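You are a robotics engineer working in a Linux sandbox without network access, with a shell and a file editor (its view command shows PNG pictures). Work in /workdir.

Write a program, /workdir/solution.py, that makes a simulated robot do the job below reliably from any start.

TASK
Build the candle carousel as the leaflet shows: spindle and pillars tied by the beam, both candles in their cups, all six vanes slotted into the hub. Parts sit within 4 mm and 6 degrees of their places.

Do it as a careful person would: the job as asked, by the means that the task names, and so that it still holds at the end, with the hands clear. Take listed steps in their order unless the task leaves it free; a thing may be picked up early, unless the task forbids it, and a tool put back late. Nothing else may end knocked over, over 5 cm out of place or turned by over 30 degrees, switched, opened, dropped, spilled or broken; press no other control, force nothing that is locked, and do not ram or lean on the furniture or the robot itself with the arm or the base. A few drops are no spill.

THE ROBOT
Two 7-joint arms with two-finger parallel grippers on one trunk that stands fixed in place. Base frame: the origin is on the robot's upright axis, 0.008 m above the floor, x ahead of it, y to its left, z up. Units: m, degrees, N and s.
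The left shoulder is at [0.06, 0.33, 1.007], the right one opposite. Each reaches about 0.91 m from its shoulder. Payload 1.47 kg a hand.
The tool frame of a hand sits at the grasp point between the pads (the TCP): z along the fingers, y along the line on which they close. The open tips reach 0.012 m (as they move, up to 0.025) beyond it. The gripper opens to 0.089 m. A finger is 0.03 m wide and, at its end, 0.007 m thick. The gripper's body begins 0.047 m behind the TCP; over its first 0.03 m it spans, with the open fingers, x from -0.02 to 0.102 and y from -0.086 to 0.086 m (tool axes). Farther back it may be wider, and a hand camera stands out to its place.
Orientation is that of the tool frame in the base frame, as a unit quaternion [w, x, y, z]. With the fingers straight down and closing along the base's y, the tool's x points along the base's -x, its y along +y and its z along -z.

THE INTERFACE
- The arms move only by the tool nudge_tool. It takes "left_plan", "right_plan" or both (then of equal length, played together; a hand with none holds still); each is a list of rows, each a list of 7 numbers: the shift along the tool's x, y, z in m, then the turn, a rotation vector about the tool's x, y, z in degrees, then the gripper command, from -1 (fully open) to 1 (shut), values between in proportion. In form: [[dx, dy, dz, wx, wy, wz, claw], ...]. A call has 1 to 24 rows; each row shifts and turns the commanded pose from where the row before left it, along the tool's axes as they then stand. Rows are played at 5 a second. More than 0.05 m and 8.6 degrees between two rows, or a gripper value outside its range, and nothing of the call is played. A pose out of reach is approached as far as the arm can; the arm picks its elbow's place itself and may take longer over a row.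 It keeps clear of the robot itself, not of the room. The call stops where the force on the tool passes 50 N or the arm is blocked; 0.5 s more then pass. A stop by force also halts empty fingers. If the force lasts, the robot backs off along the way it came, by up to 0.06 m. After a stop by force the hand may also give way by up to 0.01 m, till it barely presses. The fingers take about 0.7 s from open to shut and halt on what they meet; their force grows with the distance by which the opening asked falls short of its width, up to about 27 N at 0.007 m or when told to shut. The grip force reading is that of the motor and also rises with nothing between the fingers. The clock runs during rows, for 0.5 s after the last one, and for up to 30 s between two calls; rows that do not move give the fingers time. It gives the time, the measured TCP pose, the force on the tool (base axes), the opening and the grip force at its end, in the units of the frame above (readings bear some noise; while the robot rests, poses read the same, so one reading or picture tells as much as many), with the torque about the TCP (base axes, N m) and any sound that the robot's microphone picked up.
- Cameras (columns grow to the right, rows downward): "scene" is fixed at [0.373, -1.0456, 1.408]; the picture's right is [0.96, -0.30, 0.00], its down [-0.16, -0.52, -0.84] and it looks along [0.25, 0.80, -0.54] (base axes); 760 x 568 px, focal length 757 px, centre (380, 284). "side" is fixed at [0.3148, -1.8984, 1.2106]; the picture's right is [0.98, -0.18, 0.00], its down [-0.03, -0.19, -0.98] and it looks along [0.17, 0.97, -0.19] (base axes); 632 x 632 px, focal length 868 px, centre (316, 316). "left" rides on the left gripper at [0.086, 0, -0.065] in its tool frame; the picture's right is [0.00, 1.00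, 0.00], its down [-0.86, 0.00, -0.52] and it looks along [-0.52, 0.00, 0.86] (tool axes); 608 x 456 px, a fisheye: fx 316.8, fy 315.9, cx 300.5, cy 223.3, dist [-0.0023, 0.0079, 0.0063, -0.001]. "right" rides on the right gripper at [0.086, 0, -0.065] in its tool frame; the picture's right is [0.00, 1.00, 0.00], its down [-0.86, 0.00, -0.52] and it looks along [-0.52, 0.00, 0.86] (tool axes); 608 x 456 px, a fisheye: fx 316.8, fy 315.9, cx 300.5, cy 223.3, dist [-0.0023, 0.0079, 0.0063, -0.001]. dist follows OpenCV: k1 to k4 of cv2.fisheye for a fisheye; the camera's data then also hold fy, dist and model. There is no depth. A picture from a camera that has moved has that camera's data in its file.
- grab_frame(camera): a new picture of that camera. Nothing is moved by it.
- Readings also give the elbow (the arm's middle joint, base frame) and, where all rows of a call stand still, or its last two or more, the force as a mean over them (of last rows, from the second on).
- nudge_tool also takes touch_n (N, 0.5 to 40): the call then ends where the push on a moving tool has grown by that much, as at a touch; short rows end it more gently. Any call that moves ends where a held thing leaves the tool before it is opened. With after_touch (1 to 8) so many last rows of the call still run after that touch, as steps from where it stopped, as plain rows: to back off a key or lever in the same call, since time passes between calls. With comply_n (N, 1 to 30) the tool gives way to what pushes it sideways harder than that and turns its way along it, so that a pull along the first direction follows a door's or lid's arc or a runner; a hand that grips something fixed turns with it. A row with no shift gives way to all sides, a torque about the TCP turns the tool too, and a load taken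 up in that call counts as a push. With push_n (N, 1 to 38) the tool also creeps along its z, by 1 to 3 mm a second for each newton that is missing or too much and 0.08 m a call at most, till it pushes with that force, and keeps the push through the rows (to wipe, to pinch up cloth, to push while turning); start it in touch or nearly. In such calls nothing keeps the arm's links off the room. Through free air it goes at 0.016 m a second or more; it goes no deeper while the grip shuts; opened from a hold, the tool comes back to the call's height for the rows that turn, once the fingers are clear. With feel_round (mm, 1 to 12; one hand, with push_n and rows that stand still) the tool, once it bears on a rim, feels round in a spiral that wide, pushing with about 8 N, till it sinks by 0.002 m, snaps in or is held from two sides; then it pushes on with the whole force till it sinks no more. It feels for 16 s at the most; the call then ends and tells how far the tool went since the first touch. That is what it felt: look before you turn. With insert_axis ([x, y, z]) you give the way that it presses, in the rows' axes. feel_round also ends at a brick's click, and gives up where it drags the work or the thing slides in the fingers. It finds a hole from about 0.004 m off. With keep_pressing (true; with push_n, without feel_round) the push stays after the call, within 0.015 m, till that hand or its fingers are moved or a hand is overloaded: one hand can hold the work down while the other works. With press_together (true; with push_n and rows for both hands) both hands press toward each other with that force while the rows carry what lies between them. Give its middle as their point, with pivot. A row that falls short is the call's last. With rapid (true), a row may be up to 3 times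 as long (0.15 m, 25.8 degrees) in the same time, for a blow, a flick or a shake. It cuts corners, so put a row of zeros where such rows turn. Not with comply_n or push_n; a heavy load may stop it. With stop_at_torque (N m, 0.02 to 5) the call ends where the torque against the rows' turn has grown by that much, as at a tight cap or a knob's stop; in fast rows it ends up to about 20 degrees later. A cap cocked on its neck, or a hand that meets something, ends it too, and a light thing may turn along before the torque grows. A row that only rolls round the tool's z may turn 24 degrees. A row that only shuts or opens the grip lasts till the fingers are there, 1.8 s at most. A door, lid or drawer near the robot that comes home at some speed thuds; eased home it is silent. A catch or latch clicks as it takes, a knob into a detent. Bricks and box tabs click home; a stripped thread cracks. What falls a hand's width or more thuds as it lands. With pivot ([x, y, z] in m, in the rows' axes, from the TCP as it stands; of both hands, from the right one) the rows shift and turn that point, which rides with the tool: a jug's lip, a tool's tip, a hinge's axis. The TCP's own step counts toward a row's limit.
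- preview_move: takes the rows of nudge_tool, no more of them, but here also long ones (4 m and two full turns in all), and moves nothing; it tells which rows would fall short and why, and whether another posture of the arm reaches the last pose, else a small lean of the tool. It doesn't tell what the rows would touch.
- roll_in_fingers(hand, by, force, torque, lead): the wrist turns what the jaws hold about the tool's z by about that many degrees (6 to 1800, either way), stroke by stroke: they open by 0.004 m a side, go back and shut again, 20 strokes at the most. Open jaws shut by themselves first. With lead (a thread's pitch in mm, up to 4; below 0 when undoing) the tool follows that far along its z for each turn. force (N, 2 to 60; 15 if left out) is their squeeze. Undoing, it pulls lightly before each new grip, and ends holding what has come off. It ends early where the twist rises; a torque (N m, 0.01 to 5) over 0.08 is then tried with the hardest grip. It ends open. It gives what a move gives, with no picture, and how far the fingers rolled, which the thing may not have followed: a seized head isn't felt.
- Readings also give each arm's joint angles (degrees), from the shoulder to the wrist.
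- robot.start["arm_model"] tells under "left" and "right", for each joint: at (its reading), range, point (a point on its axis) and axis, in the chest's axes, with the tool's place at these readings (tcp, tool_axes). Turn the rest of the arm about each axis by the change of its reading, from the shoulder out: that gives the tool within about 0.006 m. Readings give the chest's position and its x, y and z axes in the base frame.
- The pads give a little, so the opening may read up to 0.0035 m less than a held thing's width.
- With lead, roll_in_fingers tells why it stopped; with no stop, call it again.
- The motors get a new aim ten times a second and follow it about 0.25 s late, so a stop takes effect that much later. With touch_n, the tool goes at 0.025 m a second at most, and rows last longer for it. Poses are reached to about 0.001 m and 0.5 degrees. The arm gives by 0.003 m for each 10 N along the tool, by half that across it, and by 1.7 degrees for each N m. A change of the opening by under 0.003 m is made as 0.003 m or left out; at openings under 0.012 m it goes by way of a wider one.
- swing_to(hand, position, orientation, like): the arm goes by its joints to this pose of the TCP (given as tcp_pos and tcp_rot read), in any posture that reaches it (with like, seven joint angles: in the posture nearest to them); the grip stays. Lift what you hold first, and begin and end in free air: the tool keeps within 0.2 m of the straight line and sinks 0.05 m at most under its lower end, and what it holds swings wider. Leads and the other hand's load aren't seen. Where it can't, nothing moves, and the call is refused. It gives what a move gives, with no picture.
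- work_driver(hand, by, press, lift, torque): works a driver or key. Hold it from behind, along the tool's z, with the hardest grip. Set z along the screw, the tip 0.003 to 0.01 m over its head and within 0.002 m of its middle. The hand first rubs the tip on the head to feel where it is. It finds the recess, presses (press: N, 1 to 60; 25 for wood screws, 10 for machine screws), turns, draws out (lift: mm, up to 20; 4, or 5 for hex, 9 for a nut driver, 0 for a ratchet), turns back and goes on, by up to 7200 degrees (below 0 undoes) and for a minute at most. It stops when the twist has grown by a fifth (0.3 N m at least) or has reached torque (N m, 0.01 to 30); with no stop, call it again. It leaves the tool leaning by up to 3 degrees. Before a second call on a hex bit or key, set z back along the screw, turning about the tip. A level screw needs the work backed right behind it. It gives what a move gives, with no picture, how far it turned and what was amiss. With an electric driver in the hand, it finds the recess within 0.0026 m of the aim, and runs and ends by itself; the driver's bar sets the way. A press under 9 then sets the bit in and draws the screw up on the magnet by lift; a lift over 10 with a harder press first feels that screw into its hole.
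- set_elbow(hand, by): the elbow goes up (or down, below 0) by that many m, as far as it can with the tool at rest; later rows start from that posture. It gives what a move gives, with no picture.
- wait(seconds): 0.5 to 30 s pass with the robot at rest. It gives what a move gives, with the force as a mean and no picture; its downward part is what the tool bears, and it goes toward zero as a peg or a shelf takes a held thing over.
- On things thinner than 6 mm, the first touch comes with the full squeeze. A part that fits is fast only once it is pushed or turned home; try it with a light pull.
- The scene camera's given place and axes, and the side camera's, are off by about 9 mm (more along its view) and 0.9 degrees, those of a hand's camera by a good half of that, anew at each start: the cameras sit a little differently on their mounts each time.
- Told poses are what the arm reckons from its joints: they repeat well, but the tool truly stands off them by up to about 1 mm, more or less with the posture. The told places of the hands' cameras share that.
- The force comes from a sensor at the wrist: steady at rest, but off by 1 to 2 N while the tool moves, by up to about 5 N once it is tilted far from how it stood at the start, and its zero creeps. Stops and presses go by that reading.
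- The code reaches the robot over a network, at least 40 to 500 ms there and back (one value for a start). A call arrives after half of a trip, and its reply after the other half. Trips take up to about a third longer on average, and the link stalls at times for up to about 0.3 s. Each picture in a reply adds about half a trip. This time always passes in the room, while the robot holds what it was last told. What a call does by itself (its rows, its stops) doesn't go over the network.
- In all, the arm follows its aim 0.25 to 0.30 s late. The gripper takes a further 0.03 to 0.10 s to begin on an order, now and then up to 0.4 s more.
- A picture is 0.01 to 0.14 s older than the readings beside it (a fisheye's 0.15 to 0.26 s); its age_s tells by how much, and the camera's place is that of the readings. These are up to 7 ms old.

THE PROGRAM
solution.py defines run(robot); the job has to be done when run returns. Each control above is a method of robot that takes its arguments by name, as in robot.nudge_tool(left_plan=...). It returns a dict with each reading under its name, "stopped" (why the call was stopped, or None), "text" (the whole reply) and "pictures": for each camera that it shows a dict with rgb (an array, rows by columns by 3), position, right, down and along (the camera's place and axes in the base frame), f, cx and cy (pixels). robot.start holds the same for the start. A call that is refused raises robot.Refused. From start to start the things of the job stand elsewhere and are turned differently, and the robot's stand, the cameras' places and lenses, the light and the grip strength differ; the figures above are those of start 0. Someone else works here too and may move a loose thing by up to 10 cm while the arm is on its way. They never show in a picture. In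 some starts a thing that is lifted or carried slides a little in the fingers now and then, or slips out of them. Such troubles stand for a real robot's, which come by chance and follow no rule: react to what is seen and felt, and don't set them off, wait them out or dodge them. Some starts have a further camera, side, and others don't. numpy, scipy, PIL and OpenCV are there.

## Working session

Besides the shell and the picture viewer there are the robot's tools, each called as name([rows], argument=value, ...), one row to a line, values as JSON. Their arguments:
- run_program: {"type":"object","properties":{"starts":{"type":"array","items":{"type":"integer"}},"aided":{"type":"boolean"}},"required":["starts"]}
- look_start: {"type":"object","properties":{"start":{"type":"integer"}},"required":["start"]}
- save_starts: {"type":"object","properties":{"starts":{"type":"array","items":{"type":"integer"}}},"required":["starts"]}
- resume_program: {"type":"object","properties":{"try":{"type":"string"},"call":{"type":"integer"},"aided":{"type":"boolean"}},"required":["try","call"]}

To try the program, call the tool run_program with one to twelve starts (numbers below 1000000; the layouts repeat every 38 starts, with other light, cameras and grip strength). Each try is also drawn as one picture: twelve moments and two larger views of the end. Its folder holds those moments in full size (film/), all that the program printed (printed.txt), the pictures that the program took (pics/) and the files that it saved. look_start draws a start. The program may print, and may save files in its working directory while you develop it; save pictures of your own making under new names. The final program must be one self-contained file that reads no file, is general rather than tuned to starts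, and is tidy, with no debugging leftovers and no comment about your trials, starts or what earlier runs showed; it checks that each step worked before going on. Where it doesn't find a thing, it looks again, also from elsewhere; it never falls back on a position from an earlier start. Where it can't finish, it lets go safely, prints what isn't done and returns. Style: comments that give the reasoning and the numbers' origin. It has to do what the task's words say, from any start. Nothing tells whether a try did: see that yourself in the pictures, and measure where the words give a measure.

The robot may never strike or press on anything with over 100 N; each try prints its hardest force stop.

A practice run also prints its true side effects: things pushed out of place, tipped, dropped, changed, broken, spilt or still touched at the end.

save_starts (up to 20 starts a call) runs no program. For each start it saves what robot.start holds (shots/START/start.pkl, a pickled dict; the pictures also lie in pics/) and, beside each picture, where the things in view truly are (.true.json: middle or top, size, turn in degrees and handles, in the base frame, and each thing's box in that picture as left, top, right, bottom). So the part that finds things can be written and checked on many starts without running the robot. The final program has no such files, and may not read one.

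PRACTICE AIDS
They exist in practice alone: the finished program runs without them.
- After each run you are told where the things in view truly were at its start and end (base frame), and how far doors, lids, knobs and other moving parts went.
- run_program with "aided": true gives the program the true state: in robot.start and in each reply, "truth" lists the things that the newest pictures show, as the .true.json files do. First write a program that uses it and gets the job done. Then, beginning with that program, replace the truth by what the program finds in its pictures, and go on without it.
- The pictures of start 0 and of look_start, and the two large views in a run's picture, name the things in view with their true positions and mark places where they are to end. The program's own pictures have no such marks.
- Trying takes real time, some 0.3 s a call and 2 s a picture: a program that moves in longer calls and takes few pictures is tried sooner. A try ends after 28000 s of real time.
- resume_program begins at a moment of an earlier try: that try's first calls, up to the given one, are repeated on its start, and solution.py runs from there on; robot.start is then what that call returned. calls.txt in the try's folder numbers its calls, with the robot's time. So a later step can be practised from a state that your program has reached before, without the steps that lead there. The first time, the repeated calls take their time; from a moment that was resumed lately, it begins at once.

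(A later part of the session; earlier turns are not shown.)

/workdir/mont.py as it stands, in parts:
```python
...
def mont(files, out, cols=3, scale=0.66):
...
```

run_program(starts=[206,207,208,209,210,211,212,213,214,215,216,217])

```text
start 206: the program ran to its end; ended at 1693 s after 909 calls; force stops 0; side effects: none; picture: runs/051_start206/film.png
truly, at the start (base frame, m): carousel base middle [0.61, 0.137, 0.76], turned 19.0 degrees; carousel spindle middle [0.682, 0.581, 0.841], turned -139.0 degrees; carousel pillar middle [0.623, 0.438, 0.834], turned -3.0 degrees; carousel candle middle [0.618, 0.349, 0.782], turned -3.0 degrees; carousel pillar middle [0.621, 0.394, 0.834], turned -3.0 degrees; carousel candle middle [0.616, 0.304, 0.782], turned -3.0 degrees; carousel beam middle [0.456, 0.441, 0.747], turned 162.0 degrees; carousel hub middle [0.515, -0.21, 0.752], turned -6.0 degrees; carousel vane middle [0.468, -0.088, 0.748], turned 104.0 degrees; carousel vane middle [0.643, -0.063, 0.759], turned 178.0 degrees; carousel vane middle [0.642, -0.109, 0.759], turned 178.0 degrees; carousel vane middle [0.64, -0.155, 0.759], turned 178.0 degrees; carousel vane middle [0.639, -0.201, 0.759], turned 178.0 degrees; carousel vane middle [0.626, -0.297, 0.748], turned 86.0 degrees; vane rail middle [0.698, -0.134, 0.754], turned 178.0 degrees; carousel parts block middle [0.622, 0.423, 0.752], turned -93.0 degrees
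truly, at the end (base frame, m): carousel base middle [0.61, 0.137, 0.76], turned 19.0 degrees; carousel spindle middle [0.61, 0.136, 0.861], turned -176.0 degrees; carousel pillar middle [0.675, 0.159, 0.845], turned -15.0 degrees; carousel candle middle [0.634, 0.07, 0.797], turned 76.0 degrees; carousel pillar middle [0.546, 0.115, 0.845], turned -37.0 degrees; carousel candle middle [0.587, 0.204, 0.797], turned -30.0 degrees; carousel beam middle [0.611, 0.136, 0.921], turned -161.0 degrees; carousel hub middle [0.61, 0.135, 0.956], turned 78.0 degrees; carousel vane middle [0.657, 0.093, 0.959], turned -41.0 degrees; carousel vane middle [0.563, 0.177, 0.959], turned 138.0 degrees; carousel vane middle [0.67, 0.155, 0.96], turned 18.0 degrees; carousel vane middle [0.55, 0.115, 0.959], turned -162.0 degrees; carousel vane middle [0.623, 0.197, 0.96], turned 78.0 degrees; carousel vane middle [0.598, 0.074, 0.958], turned -102.0 degrees
The carousel is built.

start 207: the program ran to its end; ended at 1111 s after 616 calls; force stops 0; side effects: none; picture: runs/051_start207/film.png
truly, at the start (base frame, m): carousel base middle [0.421, -0.051, 0.762], turned -7.0 degrees; carousel spindle middle [0.694, 0.373, 0.843], turned -70.0 degrees; carousel pillar middle [0.728, 0.109, 0.836], turned -21.0 degrees; carousel candle middle [0.696, 0.025, 0.784], turned -21.0 degrees; carousel pillar middle [0.712, 0.067, 0.836], turned -21.0 degrees; carousel candle middle [0.68, -0.017, 0.784], turned -21.0 degrees; carousel beam middle [0.543, 0.209, 0.75], turned 111.0 degrees; carousel hub middle [0.384, -0.372, 0.754], turned 71.0 degrees; carousel vane middle [0.562, -0.144, 0.75], turned -102.0 degrees; carousel vane middle [0.351, -0.261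, 0.75], turned -153.0 degrees; carousel vane middle [0.546, -0.371, 0.761], turned 177.0 degrees; carousel vane middle [0.544, -0.417, 0.761], turned 177.0 degrees; carousel vane middle [0.542, -0.463, 0.761], turned 177.0 degrees; carousel vane middle [0.389, -0.567, 0.75], turned -110.0 degrees; vane rail middle [0.602, -0.397, 0.756], turned 177.0 degrees; carousel parts block middle [0.723, 0.095, 0.755], turned -111.0 degrees
truly, at the end (base frame, m): carousel base middle [0.421, -0.051, 0.762], turned -7.0 degrees; carousel spindle middle [0.422, -0.051, 0.863], turned -131.0 degrees; carousel pillar middle [0.354, -0.042, 0.847], turned 31.0 degrees; carousel candle middle [0.43, 0.02, 0.799], turned -57.0 degrees; carousel pillar middle [0.489, -0.059, 0.847], turned 62.0 degrees; carousel candle middle [0.412, -0.121, 0.799], turned 50.0 degrees; carousel beam middle [0.421, -0.05, 0.924], turned 173.0 degrees; carousel hub middle [0.422, -0.051, 0.958], turned 113.0 degrees; carousel vane middle [0.36, -0.043, 0.961], turned 173.0 degrees; carousel vane middle [0.446, -0.109, 0.961], turned -67.0 degrees; carousel vane middle [0.484, -0.059, 0.961], turned -7.0 degrees; carousel vane middle [0.397, 0.007, 0.962], turned 113.0 degrees; carousel vane middle [0.384, -0.102, 0.961], turned -127.0 degrees; carousel vane middle [0.46, -0.001, 0.961], turned 53.0 degrees; vane rail middle [0.604, -0.397, 0.756], turned 177.0 degrees
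The carousel is built.

start 208: the program ran to its end; ended at 1399 s after 681 calls; force stops 0; side effects: none; picture: runs/051_start208/film.png
truly, at the start (base frame, m): carousel base middle [0.587, -0.047, 0.767], turned -6.0 degrees; carousel spindle middle [0.701, 0.47, 0.848], turned -176.0 degrees; carousel pillar middle [0.679, 0.234, 0.841], turned -30.0 degrees; carousel candle middle [0.633, 0.157, 0.789], turned -30.0 degrees; carousel pillar middle [0.656, 0.196, 0.841], turned -30.0 degrees; carousel candle middle [0.61, 0.118, 0.789], turned -30.0 degrees; carousel beam middle [0.487, 0.396, 0.754], turned -3.0 degrees; carousel hub middle [0.418, -0.113, 0.759], turned 59.0 degrees; carousel vane middle [0.66, -0.191, 0.766], turned 173.0 degrees; carousel vane middle [0.654, -0.236, 0.766], turned 173.0 degrees; carousel vane middle [0.649, -0.282, 0.766], turned 173.0 degrees; carousel vane middle [0.431, -0.281, 0.755], turned 79.0 degrees; carousel vane middle [0.638, -0.373, 0.766], turned 173.0 degrees; carousel vane middle [0.514, -0.444, 0.755], turned 144.0 degrees; vane rail middle [0.703, -0.312, 0.761], turned 173.0 degrees
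truly, at the end (base frame, m): carousel base middle [0.587, -0.047, 0.767], turned -5.0 degrees; carousel spindle middle [0.587, -0.047, 0.868], turned 137.0 degrees; carousel pillar middle [0.519, -0.04, 0.852], turned -51.0 degrees; carousel candle middle [0.581, -0.117, 0.804], turned -36.0 degrees; carousel pillar middle [0.655, -0.053, 0.852], turned 39.0 degrees; carousel candle middle [0.594, 0.024, 0.804], turned -51.0 degrees; carousel beam middle [0.587, -0.047, 0.928], turned -5.0 degrees; carousel hub middle [0.586, -0.046, 0.963], turned 174.0 degrees; carousel vane middle [0.549, -0.097, 0.966], turned -126.0 degrees; carousel vane middle [0.649, -0.053, 0.966], turned -6.0 degrees; carousel vane middle [0.623, 0.004, 0.966], turned 54.0 degrees; carousel vane middle [0.611, -0.104, 0.966], turned -66.0 degrees; carousel vane middle [0.523, -0.04, 0.966], turned 174.0 degrees; carousel vane middle [0.561, 0.011, 0.966], turned 114.0 degrees
The carousel is built.

start 209: the program ran to its end; ended at 1324 s after 741 calls; force stops 0; side effects: none; picture: runs/051_start209/film.png
truly, at the start (base frame, m): carousel base middle [0.555, 0.074, 0.75], turned -115.0 degrees; carousel spindle middle [0.635, 0.59, 0.831], turned -41.0 degrees; carousel pillar middle [0.583, 0.414, 0.824], turned -12.0 degrees; carousel candle middle [0.565, 0.326, 0.772], turned -12.0 degrees; carousel pillar middle [0.574, 0.37, 0.824], turned -12.0 degrees; carousel candle middle [0.556, 0.282, 0.772], turned -12.0 degrees; carousel beam middle [0.406, 0.297, 0.737], turned 130.0 degrees; carousel hub middle [0.427, -0.237, 0.742], turned -13.0 degrees; carousel vane middle [0.61, -0.109, 0.749], turned -180.0 degrees; carousel vane middle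 [0.61, -0.155, 0.749], turned -180.0 degrees; carousel vane middle [0.61, -0.201, 0.749], turned -180.0 degrees; carousel vane middle [0.61, -0.247, 0.749], turned -180.0 degrees; carousel vane middle [0.508, -0.274, 0.738], turned 90.0 degrees; carousel vane middle [0.61, -0.339, 0.749], turned -180.0 degrees; carousel parts block middle [0.58, 0.399, 0.742], turned -102.0 degrees; vane rail middle [0.667, -0.224, 0.744], turned -180.0 degrees
truly, at the end (base frame, m): carousel base middle [0.555, 0.074, 0.75], turned -115.0 degrees; carousel spindle middle [0.555, 0.074, 0.851], turned -127.0 degrees; carousel pillar middle [0.526, 0.012, 0.835], turned -51.0 degrees; carousel candle middle [0.619, 0.044, 0.787], turned -82.0 degrees; carousel pillar middle [0.583, 0.136, 0.835], turned 143.0 degrees; carousel candle middle [0.49, 0.103, 0.787], turned -37.0 degrees; carousel beam middle [0.555, 0.074, 0.911], turned 65.0 degrees; carousel hub middle [0.555, 0.074, 0.946], turned -114.0 degrees; carousel vane middle [0.529, 0.017, 0.949], turned -114.0 degrees; carousel vane middle [0.618, 0.081, 0.949], turned 6.0 degrees; carousel vane middle [0.518, 0.126, 0.949], turned 126.0 degrees; carousel vane middle [0.492, 0.068, 0.949], turned -174.0 degrees; carousel vane middle [0.592, 0.023, 0.949], turned -54.0 degrees; carousel vane middle [0.581, 0.132, 0.949], turned 66.0 degrees; carousel parts block middle [0.58, 0.399, 0.742], turned -102.0 degrees
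The carousel is built.

start 210: the program ran to its end; ended at 1276 s after 646 calls; force stops 0; side effects: none; picture: runs/051_start210/film.png
truly, at the start (base frame, m): carousel base middle [0.43, 0.109, 0.762], turned 114.0 degrees; carousel spindle middle [0.741, 0.339, 0.843], turned 80.0 degrees; carousel pillar middle [0.68, 0.262, 0.836], turned -16.0 degrees; carousel candle middle [0.655, 0.176, 0.784], turned -16.0 degrees; carousel pillar middle [0.667, 0.219, 0.836], turned -16.0 degrees; carousel candle middle [0.642, 0.132, 0.784], turned -16.0 degrees; carousel beam middle [0.433, 0.346, 0.75], turned -117.0 degrees; carousel hub middle [0.439, -0.191, 0.754], turned 81.0 degrees; carousel vane middle [0.493, -0.094, 0.75], turned -165.0 degrees; carousel vane middle [0.618, -0.193, 0.762], turned -174.0 degrees; carousel vane middle [0.622, -0.239, 0.762], turned -174.0 degrees; carousel vane middle [0.446, -0.284, 0.75], turned -169.0 degrees; carousel vane middle [0.512, -0.344, 0.75], turned -149.0 degrees; carousel vane middle [0.472, -0.469, 0.75], turned 162.0 degrees; carousel parts block middle [0.675, 0.248, 0.755], turned -106.0 degrees; vane rail middle [0.681, -0.256, 0.756], turned -174.0 degrees
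truly, at the end (base frame, m): carousel base middle [0.43, 0.109, 0.762], turned 114.0 degrees; carousel spindle middle [0.431, 0.109, 0.863], turned -48.0 degrees; carousel pillar middle [0.403, 0.171, 0.847], turned -23.0 degrees; carousel candle middle [0.495, 0.138, 0.799], turned -97.0 degrees; carousel pillar middle [0.458, 0.047, 0.847], turned -22.0 degrees; carousel candle middle [0.365, 0.08, 0.799], turned -97.0 degrees; carousel beam middle [0.431, 0.108, 0.924], turned 114.0 degrees; carousel hub middle [0.431, 0.11, 0.958], turned -125.0 degrees; carousel vane middle [0.468, 0.161, 0.961], turned 55.0 degrees; carousel vane middle [0.458, 0.053, 0.962], turned -65.0 degrees; carousel vane middle [0.369, 0.116, 0.962], turned 175.0 degrees; carousel vane middle [0.395, 0.058, 0.962], turned -125.0 degrees; carousel vane middle [0.494, 0.104, 0.961], turned -5.0 degrees; carousel vane middle [0.405, 0.167, 0.962], turned 115.0 degrees
vane 6 of 6: the left hand found no free way
The carousel is built.

start 211: the program ran to its end; ended at 1269 s after 721 calls; force stops 0; side effects: none; picture: runs/051_start211/film.png
truly, at the start (base frame, m): carousel base middle [0.486, 0.064, 0.753], turned 172.0 degrees; carousel spindle middle [0.501, 0.509, 0.822], turned 143.0 degrees; carousel pillar middle [0.596, 0.391, 0.827], turned 3.0 degrees; carousel candle middle [0.6, 0.302, 0.775], turned 3.0 degrees; carousel pillar middle [0.598, 0.347, 0.827], turned 3.0 degrees; carousel candle middle [0.602, 0.257, 0.775], turned 3.0 degrees; carousel beam middle [0.413, 0.283, 0.741], turned 138.0 degrees; carousel hub middle [0.405, -0.125, 0.745], turned 27.0 degrees; carousel vane middle [0.578, -0.102, 0.752], turned 177.0 degrees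; carousel vane middle [0.576, -0.148, 0.752], turned 177.0 degrees; carousel vane middle [0.574, -0.194, 0.752], turned 177.0 degrees; carousel vane middle [0.571, -0.24, 0.752], turned 177.0 degrees; carousel vane middle [0.569, -0.286, 0.752], turned 177.0 degrees; carousel vane middle [0.505, -0.396, 0.741], turned -107.0 degrees; vane rail middle [0.629, -0.22, 0.747], turned 177.0 degrees; carousel parts block middle [0.596, 0.376, 0.746], turned -87.0 degrees
truly, at the end (base frame, m): carousel base middle [0.486, 0.064, 0.753], turned 172.0 degrees; carousel spindle middle [0.487, 0.064, 0.854], turned 17.0 degrees; carousel pillar middle [0.419, 0.074, 0.838], turned 145.0 degrees; carousel candle middle [0.476, -0.006, 0.79], turned 22.0 degrees; carousel pillar middle [0.553, 0.054, 0.838], turned 155.0 degrees; carousel candle middle [0.496, 0.134, 0.79], turned 143.0 degrees; carousel beam middle [0.486, 0.064, 0.915], turned 171.0 degrees; carousel hub middle [0.487, 0.064, 0.949], turned -68.0 degrees; carousel vane middle [0.526, 0.114, 0.952], turned 52.0 degrees; carousel vane middle [0.425, 0.073, 0.953], turned 172.0 degrees; carousel vane middle [0.464, 0.123, 0.952], turned 112.0 degrees; carousel vane middle [0.448, 0.015, 0.953], turned -128.0 degrees; carousel vane middle [0.55, 0.056, 0.952], turned -8.0 degrees; carousel vane middle [0.511, 0.006, 0.952], turned -68.0 degrees
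spindle 1 of 1: the spindle slipped out of the left hand
The carousel is built.

start 212: the program ran to its end; ended at 1533 s after 809 calls; force stops 0; side effects: none; picture: runs/051_start212/film.png
truly, at the start (base frame, m): carousel base middle [0.627, -0.093, 0.75], turned -97.0 degrees; carousel spindle middle [0.528, 0.423, 0.831], turned -57.0 degrees; carousel pillar middle [0.714, 0.202, 0.824], turned 18.0 degrees; carousel candle middle [0.742, 0.116, 0.772], turned 18.0 degrees; carousel pillar middle [0.728, 0.159, 0.824], turned 18.0 degrees; carousel candle middle [0.756, 0.074, 0.772], turned 18.0 degrees; carousel beam middle [0.528, 0.165, 0.738], turned 49.0 degrees; carousel hub middle [0.434, -0.255, 0.742], turned -15.0 degrees; carousel vane middle [0.677, -0.261, 0.749], turned 162.0 degrees; carousel vane middle [0.663, -0.304, 0.749], turned 162.0 degrees; carousel vane middle [0.649, -0.348, 0.749], turned 162.0 degrees; carousel vane middle [0.634, -0.392, 0.749], turned 162.0 degrees; carousel vane middle [0.516, -0.408, 0.738], turned 147.0 degrees; carousel vane middle [0.416, -0.589, 0.738], turned -146.0 degrees; vane rail middle [0.696, -0.388, 0.744], turned 162.0 degrees; candle carousel leaflet middle [0.881, -0.265, 0.864], turned -94.0 degrees
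truly, at the end (base frame, m): carousel base middle [0.627, -0.093, 0.75], turned -97.0 degrees; carousel spindle middle [0.627, -0.094, 0.851], turned -23.0 degrees; carousel pillar middle [0.635, -0.025, 0.835], turned 68.0 degrees; carousel candle middle [0.697, -0.102, 0.787], turned 114.0 degrees; carousel pillar middle [0.618, -0.16, 0.835], turned 99.0 degrees; carousel candle middle [0.557, -0.084, 0.787], turned -4.0 degrees; carousel beam middle [0.627, -0.093, 0.912], turned 83.0 degrees; carousel hub middle [0.627, -0.094, 0.946], turned -38.0 degrees; carousel vane middle [0.578, -0.056, 0.95], turned 142.0 degrees; carousel vane middle [0.619, -0.157, 0.949], turned -98.0 degrees; carousel vane middle [0.569, -0.118, 0.949], turned -158.0 degrees; carousel vane middle [0.636, -0.032, 0.95], turned 82.0 degrees; carousel vane middle [0.686, -0.071, 0.95], turned 22.0 degrees; carousel vane middle [0.677, -0.133, 0.949], turned -38.0 degrees
spindle 1 of 1: the spindle slipped out of the left hand
vane 3 of 6: the vane slipped out of the right hand
The carousel is built.

start 213: the program ran to its end; ended at 1244 s after 681 calls; force stops 0; side effects: none; picture: runs/051_start213/film.png
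truly, at the start (base frame, m): carousel base middle [0.642, -0.041, 0.758], turned -2.0 degrees; carousel spindle middle [0.545, 0.395, 0.827], turned 97.0 degrees; carousel pillar middle [0.643, 0.322, 0.832], turned 9.0 degrees; carousel candle middle [0.658, 0.233, 0.78], turned 9.0 degrees; carousel pillar middle [0.651, 0.277, 0.832], turned 9.0 degrees; carousel candle middle [0.665, 0.189, 0.78], turned 9.0 degrees; carousel beam middle [0.426, 0.299, 0.746], turned 122.0 degrees; carousel hub middle [0.419, 0.01, 0.75], turned 85.0 degrees; carousel vane middle [0.433, -0.091, 0.746], turned 136.0 degrees; carousel vane middle [0.56, -0.246, 0.757], turned -171.0 degrees; carousel vane middle [0.567, -0.291, 0.757], turned -171.0 degrees; carousel vane middle [0.574, -0.336, 0.757], turned -171.0 degrees; carousel vane middle [0.581, -0.382, 0.757], turned -171.0 degrees; carousel vane middle [0.439, -0.43, 0.746], turned 97.0 degrees; carousel parts block middle [0.646, 0.307, 0.751], turned -81.0 degrees; vane rail middle [0.627, -0.305, 0.752], turned -171.0 degrees
truly, at the end (base frame, m): carousel base middle [0.642, -0.041, 0.758], turned -2.0 degrees; carousel spindle middle [0.642, -0.041, 0.859], turned 44.0 degrees; carousel pillar middle [0.574, -0.039, 0.843], turned -22.0 degrees; carousel candle middle [0.644, 0.03, 0.795], turned -7.0 degrees; carousel pillar middle [0.71, -0.043, 0.843], turned -172.0 degrees; carousel candle middle [0.64, -0.112, 0.795], turned -23.0 degrees; carousel beam middle [0.643, -0.041, 0.92], turned -2.0 degrees; carousel hub middle [0.642, -0.041, 0.954], turned 178.0 degrees; carousel vane middle [0.608, -0.094, 0.958], turned -122.0 degrees; carousel vane middle [0.704, -0.043, 0.958], turned -2.0 degrees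; carousel vane middle [0.612, 0.015, 0.957], turned 118.0 degrees; carousel vane middle [0.675, 0.013, 0.957], turned 58.0 degrees; carousel vane middle [0.671, -0.096, 0.958], turned -62.0 degrees; carousel vane middle [0.579, -0.038, 0.957], turned 178.0 degrees
The carousel is built.

start 214: the program ran to its end; ended at 1350 s after 725 calls; force stops 0; side effects: none; picture: runs/051_start214/film.png
truly, at the start (base frame, m): carousel base middle [0.682, 0.046, 0.753], turned -178.0 degrees; carousel spindle middle [0.782, 0.402, 0.834], turned -137.0 degrees; carousel pillar middle [0.678, 0.376, 0.827], turned 2.0 degrees; carousel candle middle [0.68, 0.286, 0.775], turned 2.0 degrees; carousel pillar middle [0.679, 0.331, 0.827], turned 2.0 degrees; carousel candle middle [0.681, 0.241, 0.775], turned 2.0 degrees; carousel beam middle [0.514, 0.404, 0.74], turned -45.0 degrees; carousel hub middle [0.498, -0.137, 0.745], turned -49.0 degrees; carousel vane middle [0.778, -0.142, 0.752], turned 163.0 degrees; carousel vane middle [0.764, -0.186, 0.752], turned 163.0 degrees; carousel vane middle [0.751, -0.229, 0.752], turned 163.0 degrees; carousel vane middle [0.737, -0.273, 0.752], turned 163.0 degrees; carousel vane middle [0.582, -0.294, 0.741], turned 72.0 degrees; carousel vane middle [0.71, -0.361, 0.752], turned 163.0 degrees; vane rail middle [0.798, -0.268, 0.747], turned 163.0 degrees
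truly, at the end (base frame, m): carousel base middle [0.682, 0.046, 0.753], turned -179.0 degrees; carousel spindle middle [0.682, 0.046, 0.854], turned -177.0 degrees; carousel pillar middle [0.75, 0.047, 0.838], turned 4.0 degrees; carousel candle middle [0.68, 0.117, 0.79], turned -27.0 degrees; carousel pillar middle [0.613, 0.044, 0.838], turned -20.0 degrees; carousel candle middle [0.683, -0.025, 0.79], turned 63.0 degrees; carousel beam middle [0.681, 0.046, 0.914], turned 1.0 degrees; carousel hub middle [0.682, 0.046, 0.949], turned 60.0 degrees; carousel vane middle [0.619, 0.046, 0.952], turned 180.0 degrees; carousel vane middle [0.713, -0.009, 0.952], turned -60.0 degrees; carousel vane middle [0.745, 0.046, 0.952], turned 0.0 degrees; carousel vane middle [0.651, 0.1, 0.952], turned 120.0 degrees; carousel vane middle [0.65, -0.009, 0.952], turned -120.0 degrees; carousel vane middle [0.714, 0.1, 0.952], turned 60.0 degrees
The carousel is built.

start 215: the program ran to its end; ended at 1426 s after 723 calls; force stops 0; side effects: none; picture: runs/051_start215/film.png
truly, at the start (base frame, m): carousel base middle [0.539, -0.033, 0.766], turned 180.0 degrees; carousel spindle middle [0.752, 0.396, 0.847], turned 134.0 degrees; carousel pillar middle [0.593, 0.258, 0.84], turned 10.0 degrees; carousel candle middle [0.609, 0.17, 0.788], turned 10.0 degrees; carousel pillar middle [0.601, 0.214, 0.84], turned 10.0 degrees; carousel candle middle [0.617, 0.125, 0.788], turned 10.0 degrees; carousel beam middle [0.41, 0.179, 0.753], turned 10.0 degrees; carousel hub middle [0.435, -0.308, 0.758], turned -147.0 degrees; carousel vane middle [0.58, -0.208, 0.765], turned -175.0 degrees; carousel vane middle [0.584, -0.254, 0.765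], turned -175.0 degrees; carousel vane middle [0.588, -0.3, 0.765], turned -175.0 degrees; carousel vane middle [0.592, -0.421, 0.754], turned -87.0 degrees; carousel vane middle [0.448, -0.406, 0.754], turned 151.0 degrees; carousel vane middle [0.493, -0.556, 0.754], turned -147.0 degrees; vane rail middle [0.647, -0.318, 0.76], turned -175.0 degrees; candle carousel leaflet middle [0.8, -0.286, 0.88], turned -79.0 degrees
truly, at the end (base frame, m): carousel base middle [0.539, -0.033, 0.766], turned -180.0 degrees; carousel spindle middle [0.539, -0.033, 0.867], turned 97.0 degrees; carousel pillar middle [0.471, -0.034, 0.851], turned -21.0 degrees; carousel candle middle [0.539, 0.037, 0.803], turned -5.0 degrees; carousel pillar middle [0.607, -0.033, 0.851], turned 41.0 degrees; carousel candle middle [0.539, -0.105, 0.803], turned -2.0 degrees; carousel beam middle [0.539, -0.033, 0.927], turned 0.0 degrees; carousel hub middle [0.539, -0.033, 0.962], turned -59.0 degrees; carousel vane middle [0.508, -0.088, 0.965], turned -119.0 degrees; carousel vane middle [0.602, -0.032, 0.965], turned 1.0 degrees; carousel vane middle [0.507, 0.021, 0.965], turned 121.0 degrees; carousel vane middle [0.569, 0.022, 0.965], turned 61.0 degrees; carousel vane middle [0.476, -0.033, 0.965], turned -179.0 degrees; carousel vane middle [0.571, -0.087, 0.966], turned -59.0 degrees
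The carousel is built.

start 216: the program ran to its end; ended at 1141 s after 656 calls; force stops 0; side effects: none; picture: runs/051_start216/film.png
truly, at the start (base frame, m): carousel base middle [0.441, 0.043, 0.755], turned -126.0 degrees; carousel spindle middle [0.736, 0.445, 0.836], turned 75.0 degrees; carousel pillar middle [0.71, 0.186, 0.829], turned -18.0 degrees; carousel candle middle [0.683, 0.101, 0.777], turned -18.0 degrees; carousel pillar middle [0.697, 0.144, 0.829], turned -18.0 degrees; carousel candle middle [0.669, 0.058, 0.777], turned -18.0 degrees; carousel beam middle [0.576, 0.332, 0.742], turned 108.0 degrees; carousel hub middle [0.496, -0.259, 0.747], turned 35.0 degrees; carousel vane middle [0.626, -0.198, 0.754], turned 167.0 degrees; carousel vane middle [0.616, -0.242, 0.754], turned 167.0 degrees; carousel vane middle [0.605, -0.287, 0.754], turned 167.0 degrees; carousel vane middle [0.595, -0.332, 0.754], turned 167.0 degrees; carousel vane middle [0.585, -0.377, 0.754], turned 167.0 degrees; carousel vane middle [0.44, -0.478, 0.742], turned -4.0 degrees; carousel parts block middle [0.706, 0.172, 0.747], turned -108.0 degrees; vane rail middle [0.656, -0.323, 0.749], turned 167.0 degrees
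truly, at the end (base frame, m): carousel base middle [0.441, 0.043, 0.755], turned -126.0 degrees; carousel spindle middle [0.441, 0.043, 0.856], turned 23.0 degrees; carousel pillar middle [0.401, -0.012, 0.84], turned 35.0 degrees; carousel candle middle [0.499, 0.001, 0.792], turned -98.0 degrees; carousel pillar middle [0.482, 0.098, 0.84], turned -129.0 degrees; carousel candle middle [0.384, 0.085, 0.792], turned -9.0 degrees; carousel beam middle [0.441, 0.044, 0.916], turned -126.0 degrees; carousel hub middle [0.441, 0.043, 0.951], turned -67.0 degrees; carousel vane middle [0.378, 0.051, 0.954], turned 173.0 degrees; carousel vane middle [0.503, 0.036, 0.954], turned -7.0 degrees; carousel vane middle [0.479, 0.093, 0.954], turned 53.0 degrees; carousel vane middle [0.416, 0.101, 0.954], turned 113.0 degrees; carousel vane middle [0.403, -0.007, 0.954], turned -127.0 degrees; carousel vane middle [0.465, -0.015, 0.954], turned -67.0 degrees
The carousel is built.

start 217: the program ran to its end; ended at 1533 s after 777 calls; force stops 0; side effects: none; picture: runs/051_start217/film.png
truly, at the start (base frame, m): carousel base middle [0.641, -0.176, 0.758], turned -101.0 degrees; carousel spindle middle [0.924, 0.109, 0.839], turned -130.0 degrees; carousel pillar middle [0.718, 0.184, 0.832], turned -5.0 degrees; carousel candle middle [0.71, 0.095, 0.78], turned -5.0 degrees; carousel pillar middle [0.714, 0.139, 0.832], turned -5.0 degrees; carousel candle middle [0.705, 0.05, 0.78], turned -5.0 degrees; carousel beam middle [0.581, 0.169, 0.745], turned 116.0 degrees; carousel hub middle [0.444, -0.325, 0.75], turned -122.0 degrees; carousel vane middle [0.533, -0.367, 0.746], turned -84.0 degrees; carousel vane middle [0.672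, -0.36, 0.757], turned 159.0 degrees; carousel vane middle [0.655, -0.403, 0.757], turned 159.0 degrees; carousel vane middle [0.639, -0.447, 0.757], turned 159.0 degrees; carousel vane middle [0.623, -0.49, 0.757], turned 159.0 degrees; carousel vane middle [0.607, -0.533, 0.757], turned 159.0 degrees; vane rail middle [0.701, -0.445, 0.752], turned 159.0 degrees
truly, at the end (base frame, m): carousel base middle [0.641, -0.176, 0.758], turned -101.0 degrees; carousel spindle middle [0.641, -0.176, 0.859], turned -159.0 degrees; carousel pillar middle [0.654, -0.109, 0.843], turned 42.0 degrees; carousel candle middle [0.571, -0.163, 0.795], turned -30.0 degrees; carousel pillar middle [0.628, -0.243, 0.843], turned -38.0 degrees; carousel candle middle [0.71, -0.19, 0.795], turned 23.0 degrees; carousel beam middle [0.641, -0.176, 0.919], turned -101.0 degrees; carousel hub middle [0.64, -0.176, 0.954], turned 78.0 degrees; carousel vane middle [0.7, -0.157, 0.957], turned 18.0 degrees; carousel vane middle [0.627, -0.238, 0.957], turned -102.0 degrees; carousel vane middle [0.58, -0.195, 0.957], turned -162.0 degrees; carousel vane middle [0.593, -0.134, 0.957], turned 138.0 degrees; carousel vane middle [0.653, -0.115, 0.957], turned 78.0 degrees; carousel vane middle [0.687, -0.218, 0.957], turned -42.0 degrees
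beam 1 of 1: the beam slipped out of the right hand
beam 1 of 1: the beam slipped out of the right hand
vane 4 of 6: stopped in row 1 (right hand): the force on the tool changed by as much as was asked; the commanded pose now lies on the row's line, as far along as the tool got
The carousel is built.
```

```bash
cd /workdir; ls runs/051_start206 runs/051_start206/film; cat mont.py | head -30; cmp solution.py old/final_051.py && echo same
```

```text
runs/051_start206:
calls.txt
film
film.png
pics
printed.txt
solution.py

runs/051_start206/film:
00_0s.png
01_40s.png
02_118s.png
03_171s.png
04_243s.png
05_398s.png
06_552s.png
07_859s.png
08_1011s.png
09_1192s.png
10_1470s.png
11_1693s.png
import sys, cv2, numpy as np
def mont(files, out, cols=3, scale=0.66):
    ims=[cv2.imread(f) if isinstance(f,str) else f for f in files]
    ims=[cv2.resize(i,None,fx=scale,fy=scale,interpolation=cv2.INTER_AREA if scale<1 else cv2.INTER_CUBIC) for i in ims]
    h=max(i.shape[0] for i in ims); w=max(i.shape[1] for i in ims)
    rows=(len(ims)+cols-1)//cols
    M=np.zeros((rows*h,cols*w,3),np.uint8)
    for k,i in enumerate(ims):
        M[k//cols*h:k//cols*h+i.shape[0],k%cols*w:k%cols*w+i.shape[1]]=i
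        if isinstance(files[k],str): cv2.putText(M,files[k][-30:],(k%cols*w+3,k//cols*h+12),0,0.4,(0,255,255),1)
    cv2.imwrite(out,M)
if __name__=='__main__':
    mont(sys.argv[4:],sys.argv[1],int(sys.argv[2]),float(sys.argv[3]))
def crop(f,x,y,r,size=480):
    im=cv2.imread(f) if isinstance(f,str) else f
    k=size/(2*r)
    return cv2.warpAffine(im,np.array([[k,0,-k*(x-r)],[0,k,-k*(y-r)]]),(size,size),flags=cv2.INTER_CUBIC)
same
```

View /workdir/runs/051_start217/film.png

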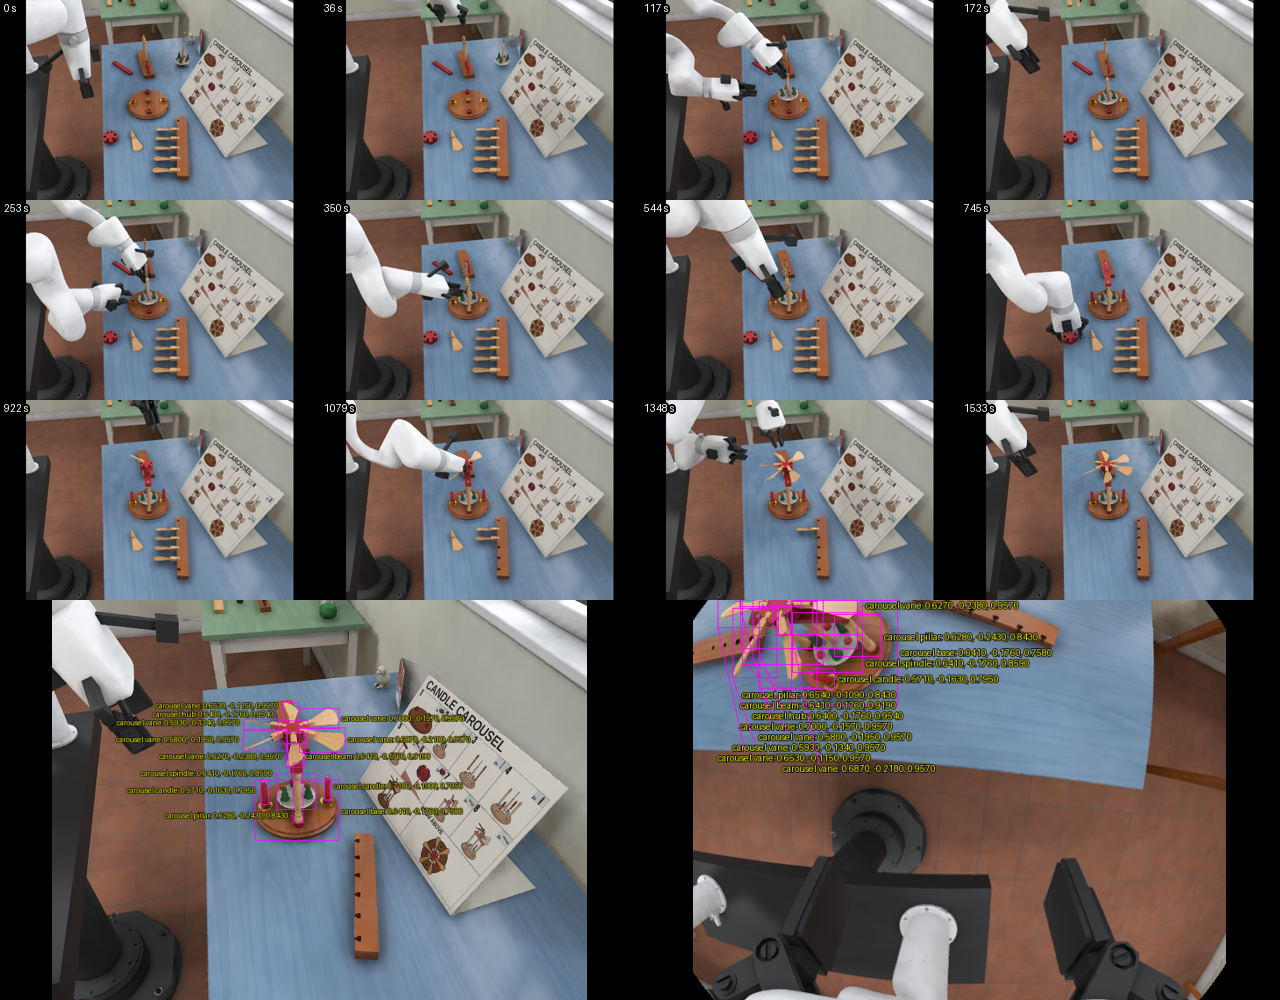

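```bash
cd /workdir && cmp solution.py old/final_051.py && cmp solution.py runs/051_start206/solution.py && echo "solution = file that ran" && cat > endm.py <<'E'
import sys, glob, cv2
from mont import mont
ims=[]
for d in sorted(glob.glob(f'runs/{sys.argv[1]}_start*')):
    im=cv2.imread(sorted(glob.glob(d+'/film/*.png'))[-1]); h,w=im.shape[:2]
    im=im[int(.05*h):int(.85*h), int(.2*w):int(.8*w)].copy()
    cv2.putText(im,d[-3:],(5,22),0,0.8,(0,255,255),2); ims.append(im)
mont(ims,'v/end_%s.png'%sys.argv[1],4,0.85)
E
python endm.py 051 && cat > chk.py <<'E'
import numpy as np
def check(name, base, bt, spindle, pillars, candles, beam, beamt, hub, hubt, vanes):
    b=np.array(base,float); h=lambda a: np.array([np.cos(np.radians(a)),np.sin(np.radians(a)),0]); Z=np.array([0,0,1.])
    d=lambda p,qs: min(np.linalg.norm(np.array(p[:3])-q) for q in qs)
    w=lambda a,p:(a+p/2)%p-p/2
    e=dict(sp=d(spindle,[b+101*Z]), pi=max(d(p,[b+85*Z+s*68*h(bt) for s in(1,-1)]) for p in pillars),
      ca=max(d(p,[b+37*Z+s*71*h(bt+90) for s in(1,-1)]) for p in candles), be=d(beam,[b+161.5*Z]), hu=d(hub,[b+196*Z]),
      va=max(d(v,[np.array(hub)+3.3*Z+63*h(hubt+60*k) for k in range(6)]) for v in vanes))
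    slots=len({round((v[3]-hubt)/60)%6 for v in vanes})
    print(name,{k:round(float(v),1) for k,v in e.items()},'beam deg',w(beamt-bt,180),'vane deg',max(abs(w(v[3]-hubt,60)) for v in vanes),'slots',slots)
E
python - <<'E'
from chk import check
check(206,(610,137,760),19,(610,136,861),[(675,159,845),(546,115,845)],[(634,70,797),(587,204,797)],(611,136,921),-161,(610,135,956),78,[(657,93,959,-41),(563,177,959,138),(670,155,960,18),(550,115,959,-162),(623,197,960,78),(598,74,958,-102)])
check(207,(421,-51,762),-7,(422,-51,863),[(354,-42,847),(489,-59,847)],[(430,20,799),(412,-121,799)],(421,-50,924),173,(422,-51,958),113,[(360,-43,961,173),(446,-109,961,-67),(484,-59,961,-7),(397,7,962,113),(384,-102,961,-127),(460,-1,961,53)])
check(208,(587,-47,767),-5,(587,-47,868),[(519,-40,852),(655,-53,852)],[(581,-117,804),(594,24,804)],(587,-47,928),-5,(586,-46,963),174,[(549,-97,966,-126),(649,-53,966,-6),(623,4,966,54),(611,-104,966,-66),(523,-40,966,174),(561,11,966,114)])
check(209,(555,74,750),-115,(555,74,851),[(526,12,835),(583,136,835)],[(619,44,787),(490,103,787)],(555,74,911),65,(555,74,946),-114,[(529,17,949,-114),(618,81,949,6),(518,126,949,126),(492,68,949,-174),(592,23,949,-54),(581,132,949,66)])
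check(210,(430,109,762),114,(431,109,863),[(403,171,847),(458,47,847)],[(495,138,799),(365,80,799)],(431,108,924),114,(431,110,958),-125,[(468,161,961,55),(458,53,962,-65),(369,116,962,175),(395,58,962,-125),(494,104,961,-5),(405,167,962,115)])
check(211,(486,64,753),172,(487,64,854),[(419,74,838),(553,54,838)],[(476,-6,790),(496,134,790)],(486,64,915),171,(487,64,949),-68,[(526,114,952,52),(425,73,953,172),(464,123,952,112),(448,15,953,-128),(550,56,952,-8),(511,6,952,-68)])
check(212,(627,-93,750),-97,(627,-94,851),[(635,-25,835),(618,-160,835)],[(697,-102,787),(557,-84,787)],(627,-93,912),83,(627,-94,946),-38,[(578,-56,950,142),(619,-157,949,-98),(569,-118,949,-158),(636,-32,950,82),(686,-71,950,22),(677,-133,949,-38)])
check(213,(642,-41,758),-2,(642,-41,859),[(574,-39,843),(710,-43,843)],[(644,30,795),(640,-112,795)],(643,-41,920),-2,(642,-41,954),178,[(608,-94,958,-122),(704,-43,958,-2),(612,15,957,118),(675,13,957,58),(671,-96,958,-62),(579,-38,957,178)])
check(214,(682,46,753),-179,(682,46,854),[(750,47,838),(613,44,838)],[(680,117,790),(683,-25,790)],(681,46,914),1,(682,46,949),60,[(619,46,952,180),(713,-9,952,-60),(745,46,952,0),(651,100,952,120),(650,-9,952,-120),(714,100,952,60)])
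check(215,(539,-33,766),-180,(539,-33,867),[(471,-34,851),(607,-33,851)],[(539,37,803),(539,-105,803)],(539,-33,927),0,(539,-33,962),-59,[(508,-88,965,-119),(602,-32,965,1),(507,21,965,121),(569,22,965,61),(476,-33,965,-179),(571,-87,966,-59)])
check(216,(441,43,755),-126,(441,43,856),[(401,-12,840),(482,98,840)],[(499,1,792),(384,85,792)],(441,44,916),-126,(441,43,951),-67,[(378,51,954,173),(503,36,954,-7),(479,93,954,53),(416,101,954,113),(403,-7,954,-127),(465,-15,954,-67)])
check(217,(641,-176,758),-101,(641,-176,859),[(654,-109,843),(628,-243,843)],[(571,-163,795),(710,-190,795)],(641,-176,919),-101,(640,-176,954),78,[(700,-157,957,18),(627,-238,957,-102),(580,-195,957,-162),(593,-134,957,138),(653,-115,957,78),(687,-218,957,-42)])
E
```

```text
solution = file that ran
206 {'sp': 1.0, 'pi': 0.7, 'ca': 0.9, 'be': 1.5, 'hu': 2.0, 'va': 1.8} beam deg 0.0 vane deg 1.0 slots 6
207 {'sp': 1.0, 'pi': 0.9, 'ca': 0.6, 'be': 1.1, 'hu': 1.0, 'va': 0.8} beam deg 0.0 vane deg 0.0 slots 6
208 {'sp': 0.0, 'pi': 1.1, 'ca': 0.9, 'be': 0.5, 'hu': 1.4, 'va': 1.0} beam deg 0.0 vane deg 0.0 slots 6
209 {'sp': 0.0, 'pi': 0.8, 'ca': 1.2, 'be': 0.5, 'hu': 0.0, 'va': 1.1} beam deg 0.0 vane deg 0.0 slots 6
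210 {'sp': 1.0, 'pi': 0.7, 'ca': 0.2, 'be': 1.5, 'hu': 1.4, 'va': 1.2} beam deg 0.0 vane deg 0.0 slots 6
211 {'sp': 1.0, 'pi': 0.6, 'ca': 0.3, 'be': 0.5, 'hu': 1.0, 'va': 1.0} beam deg -1.0 vane deg 0.0 slots 6
212 {'sp': 1.0, 'pi': 0.9, 'ca': 0.6, 'be': 0.5, 'hu': 1.0, 'va': 1.2} beam deg 0.0 vane deg 0.0 slots 6
213 {'sp': 0.0, 'pi': 0.4, 'ca': 0.5, 'be': 1.1, 'hu': 0.0, 'va': 1.2} beam deg 0.0 vane deg 0.0 slots 6
214 {'sp': 0.0, 'pi': 1.3, 'ca': 0.8, 'be': 1.1, 'hu': 0.0, 'va': 0.8} beam deg 0.0 vane deg 0.0 slots 6
215 {'sp': 0.0, 'pi': 1.0, 'ca': 1.0, 'be': 0.5, 'hu': 0.0, 'va': 1.1} beam deg 0.0 vane deg 0.0 slots 6
216 {'sp': 0.0, 'pi': 1.0, 'ca': 0.6, 'be': 1.1, 'hu': 0.0, 'va': 0.9} beam deg 0.0 vane deg 0.0 slots 6
217 {'sp': 0.0, 'pi': 0.3, 'ca': 0.8, 'be': 0.5, 'hu': 1.0, 'va': 0.7} beam deg 0.0 vane deg 0.0 slots 6
```

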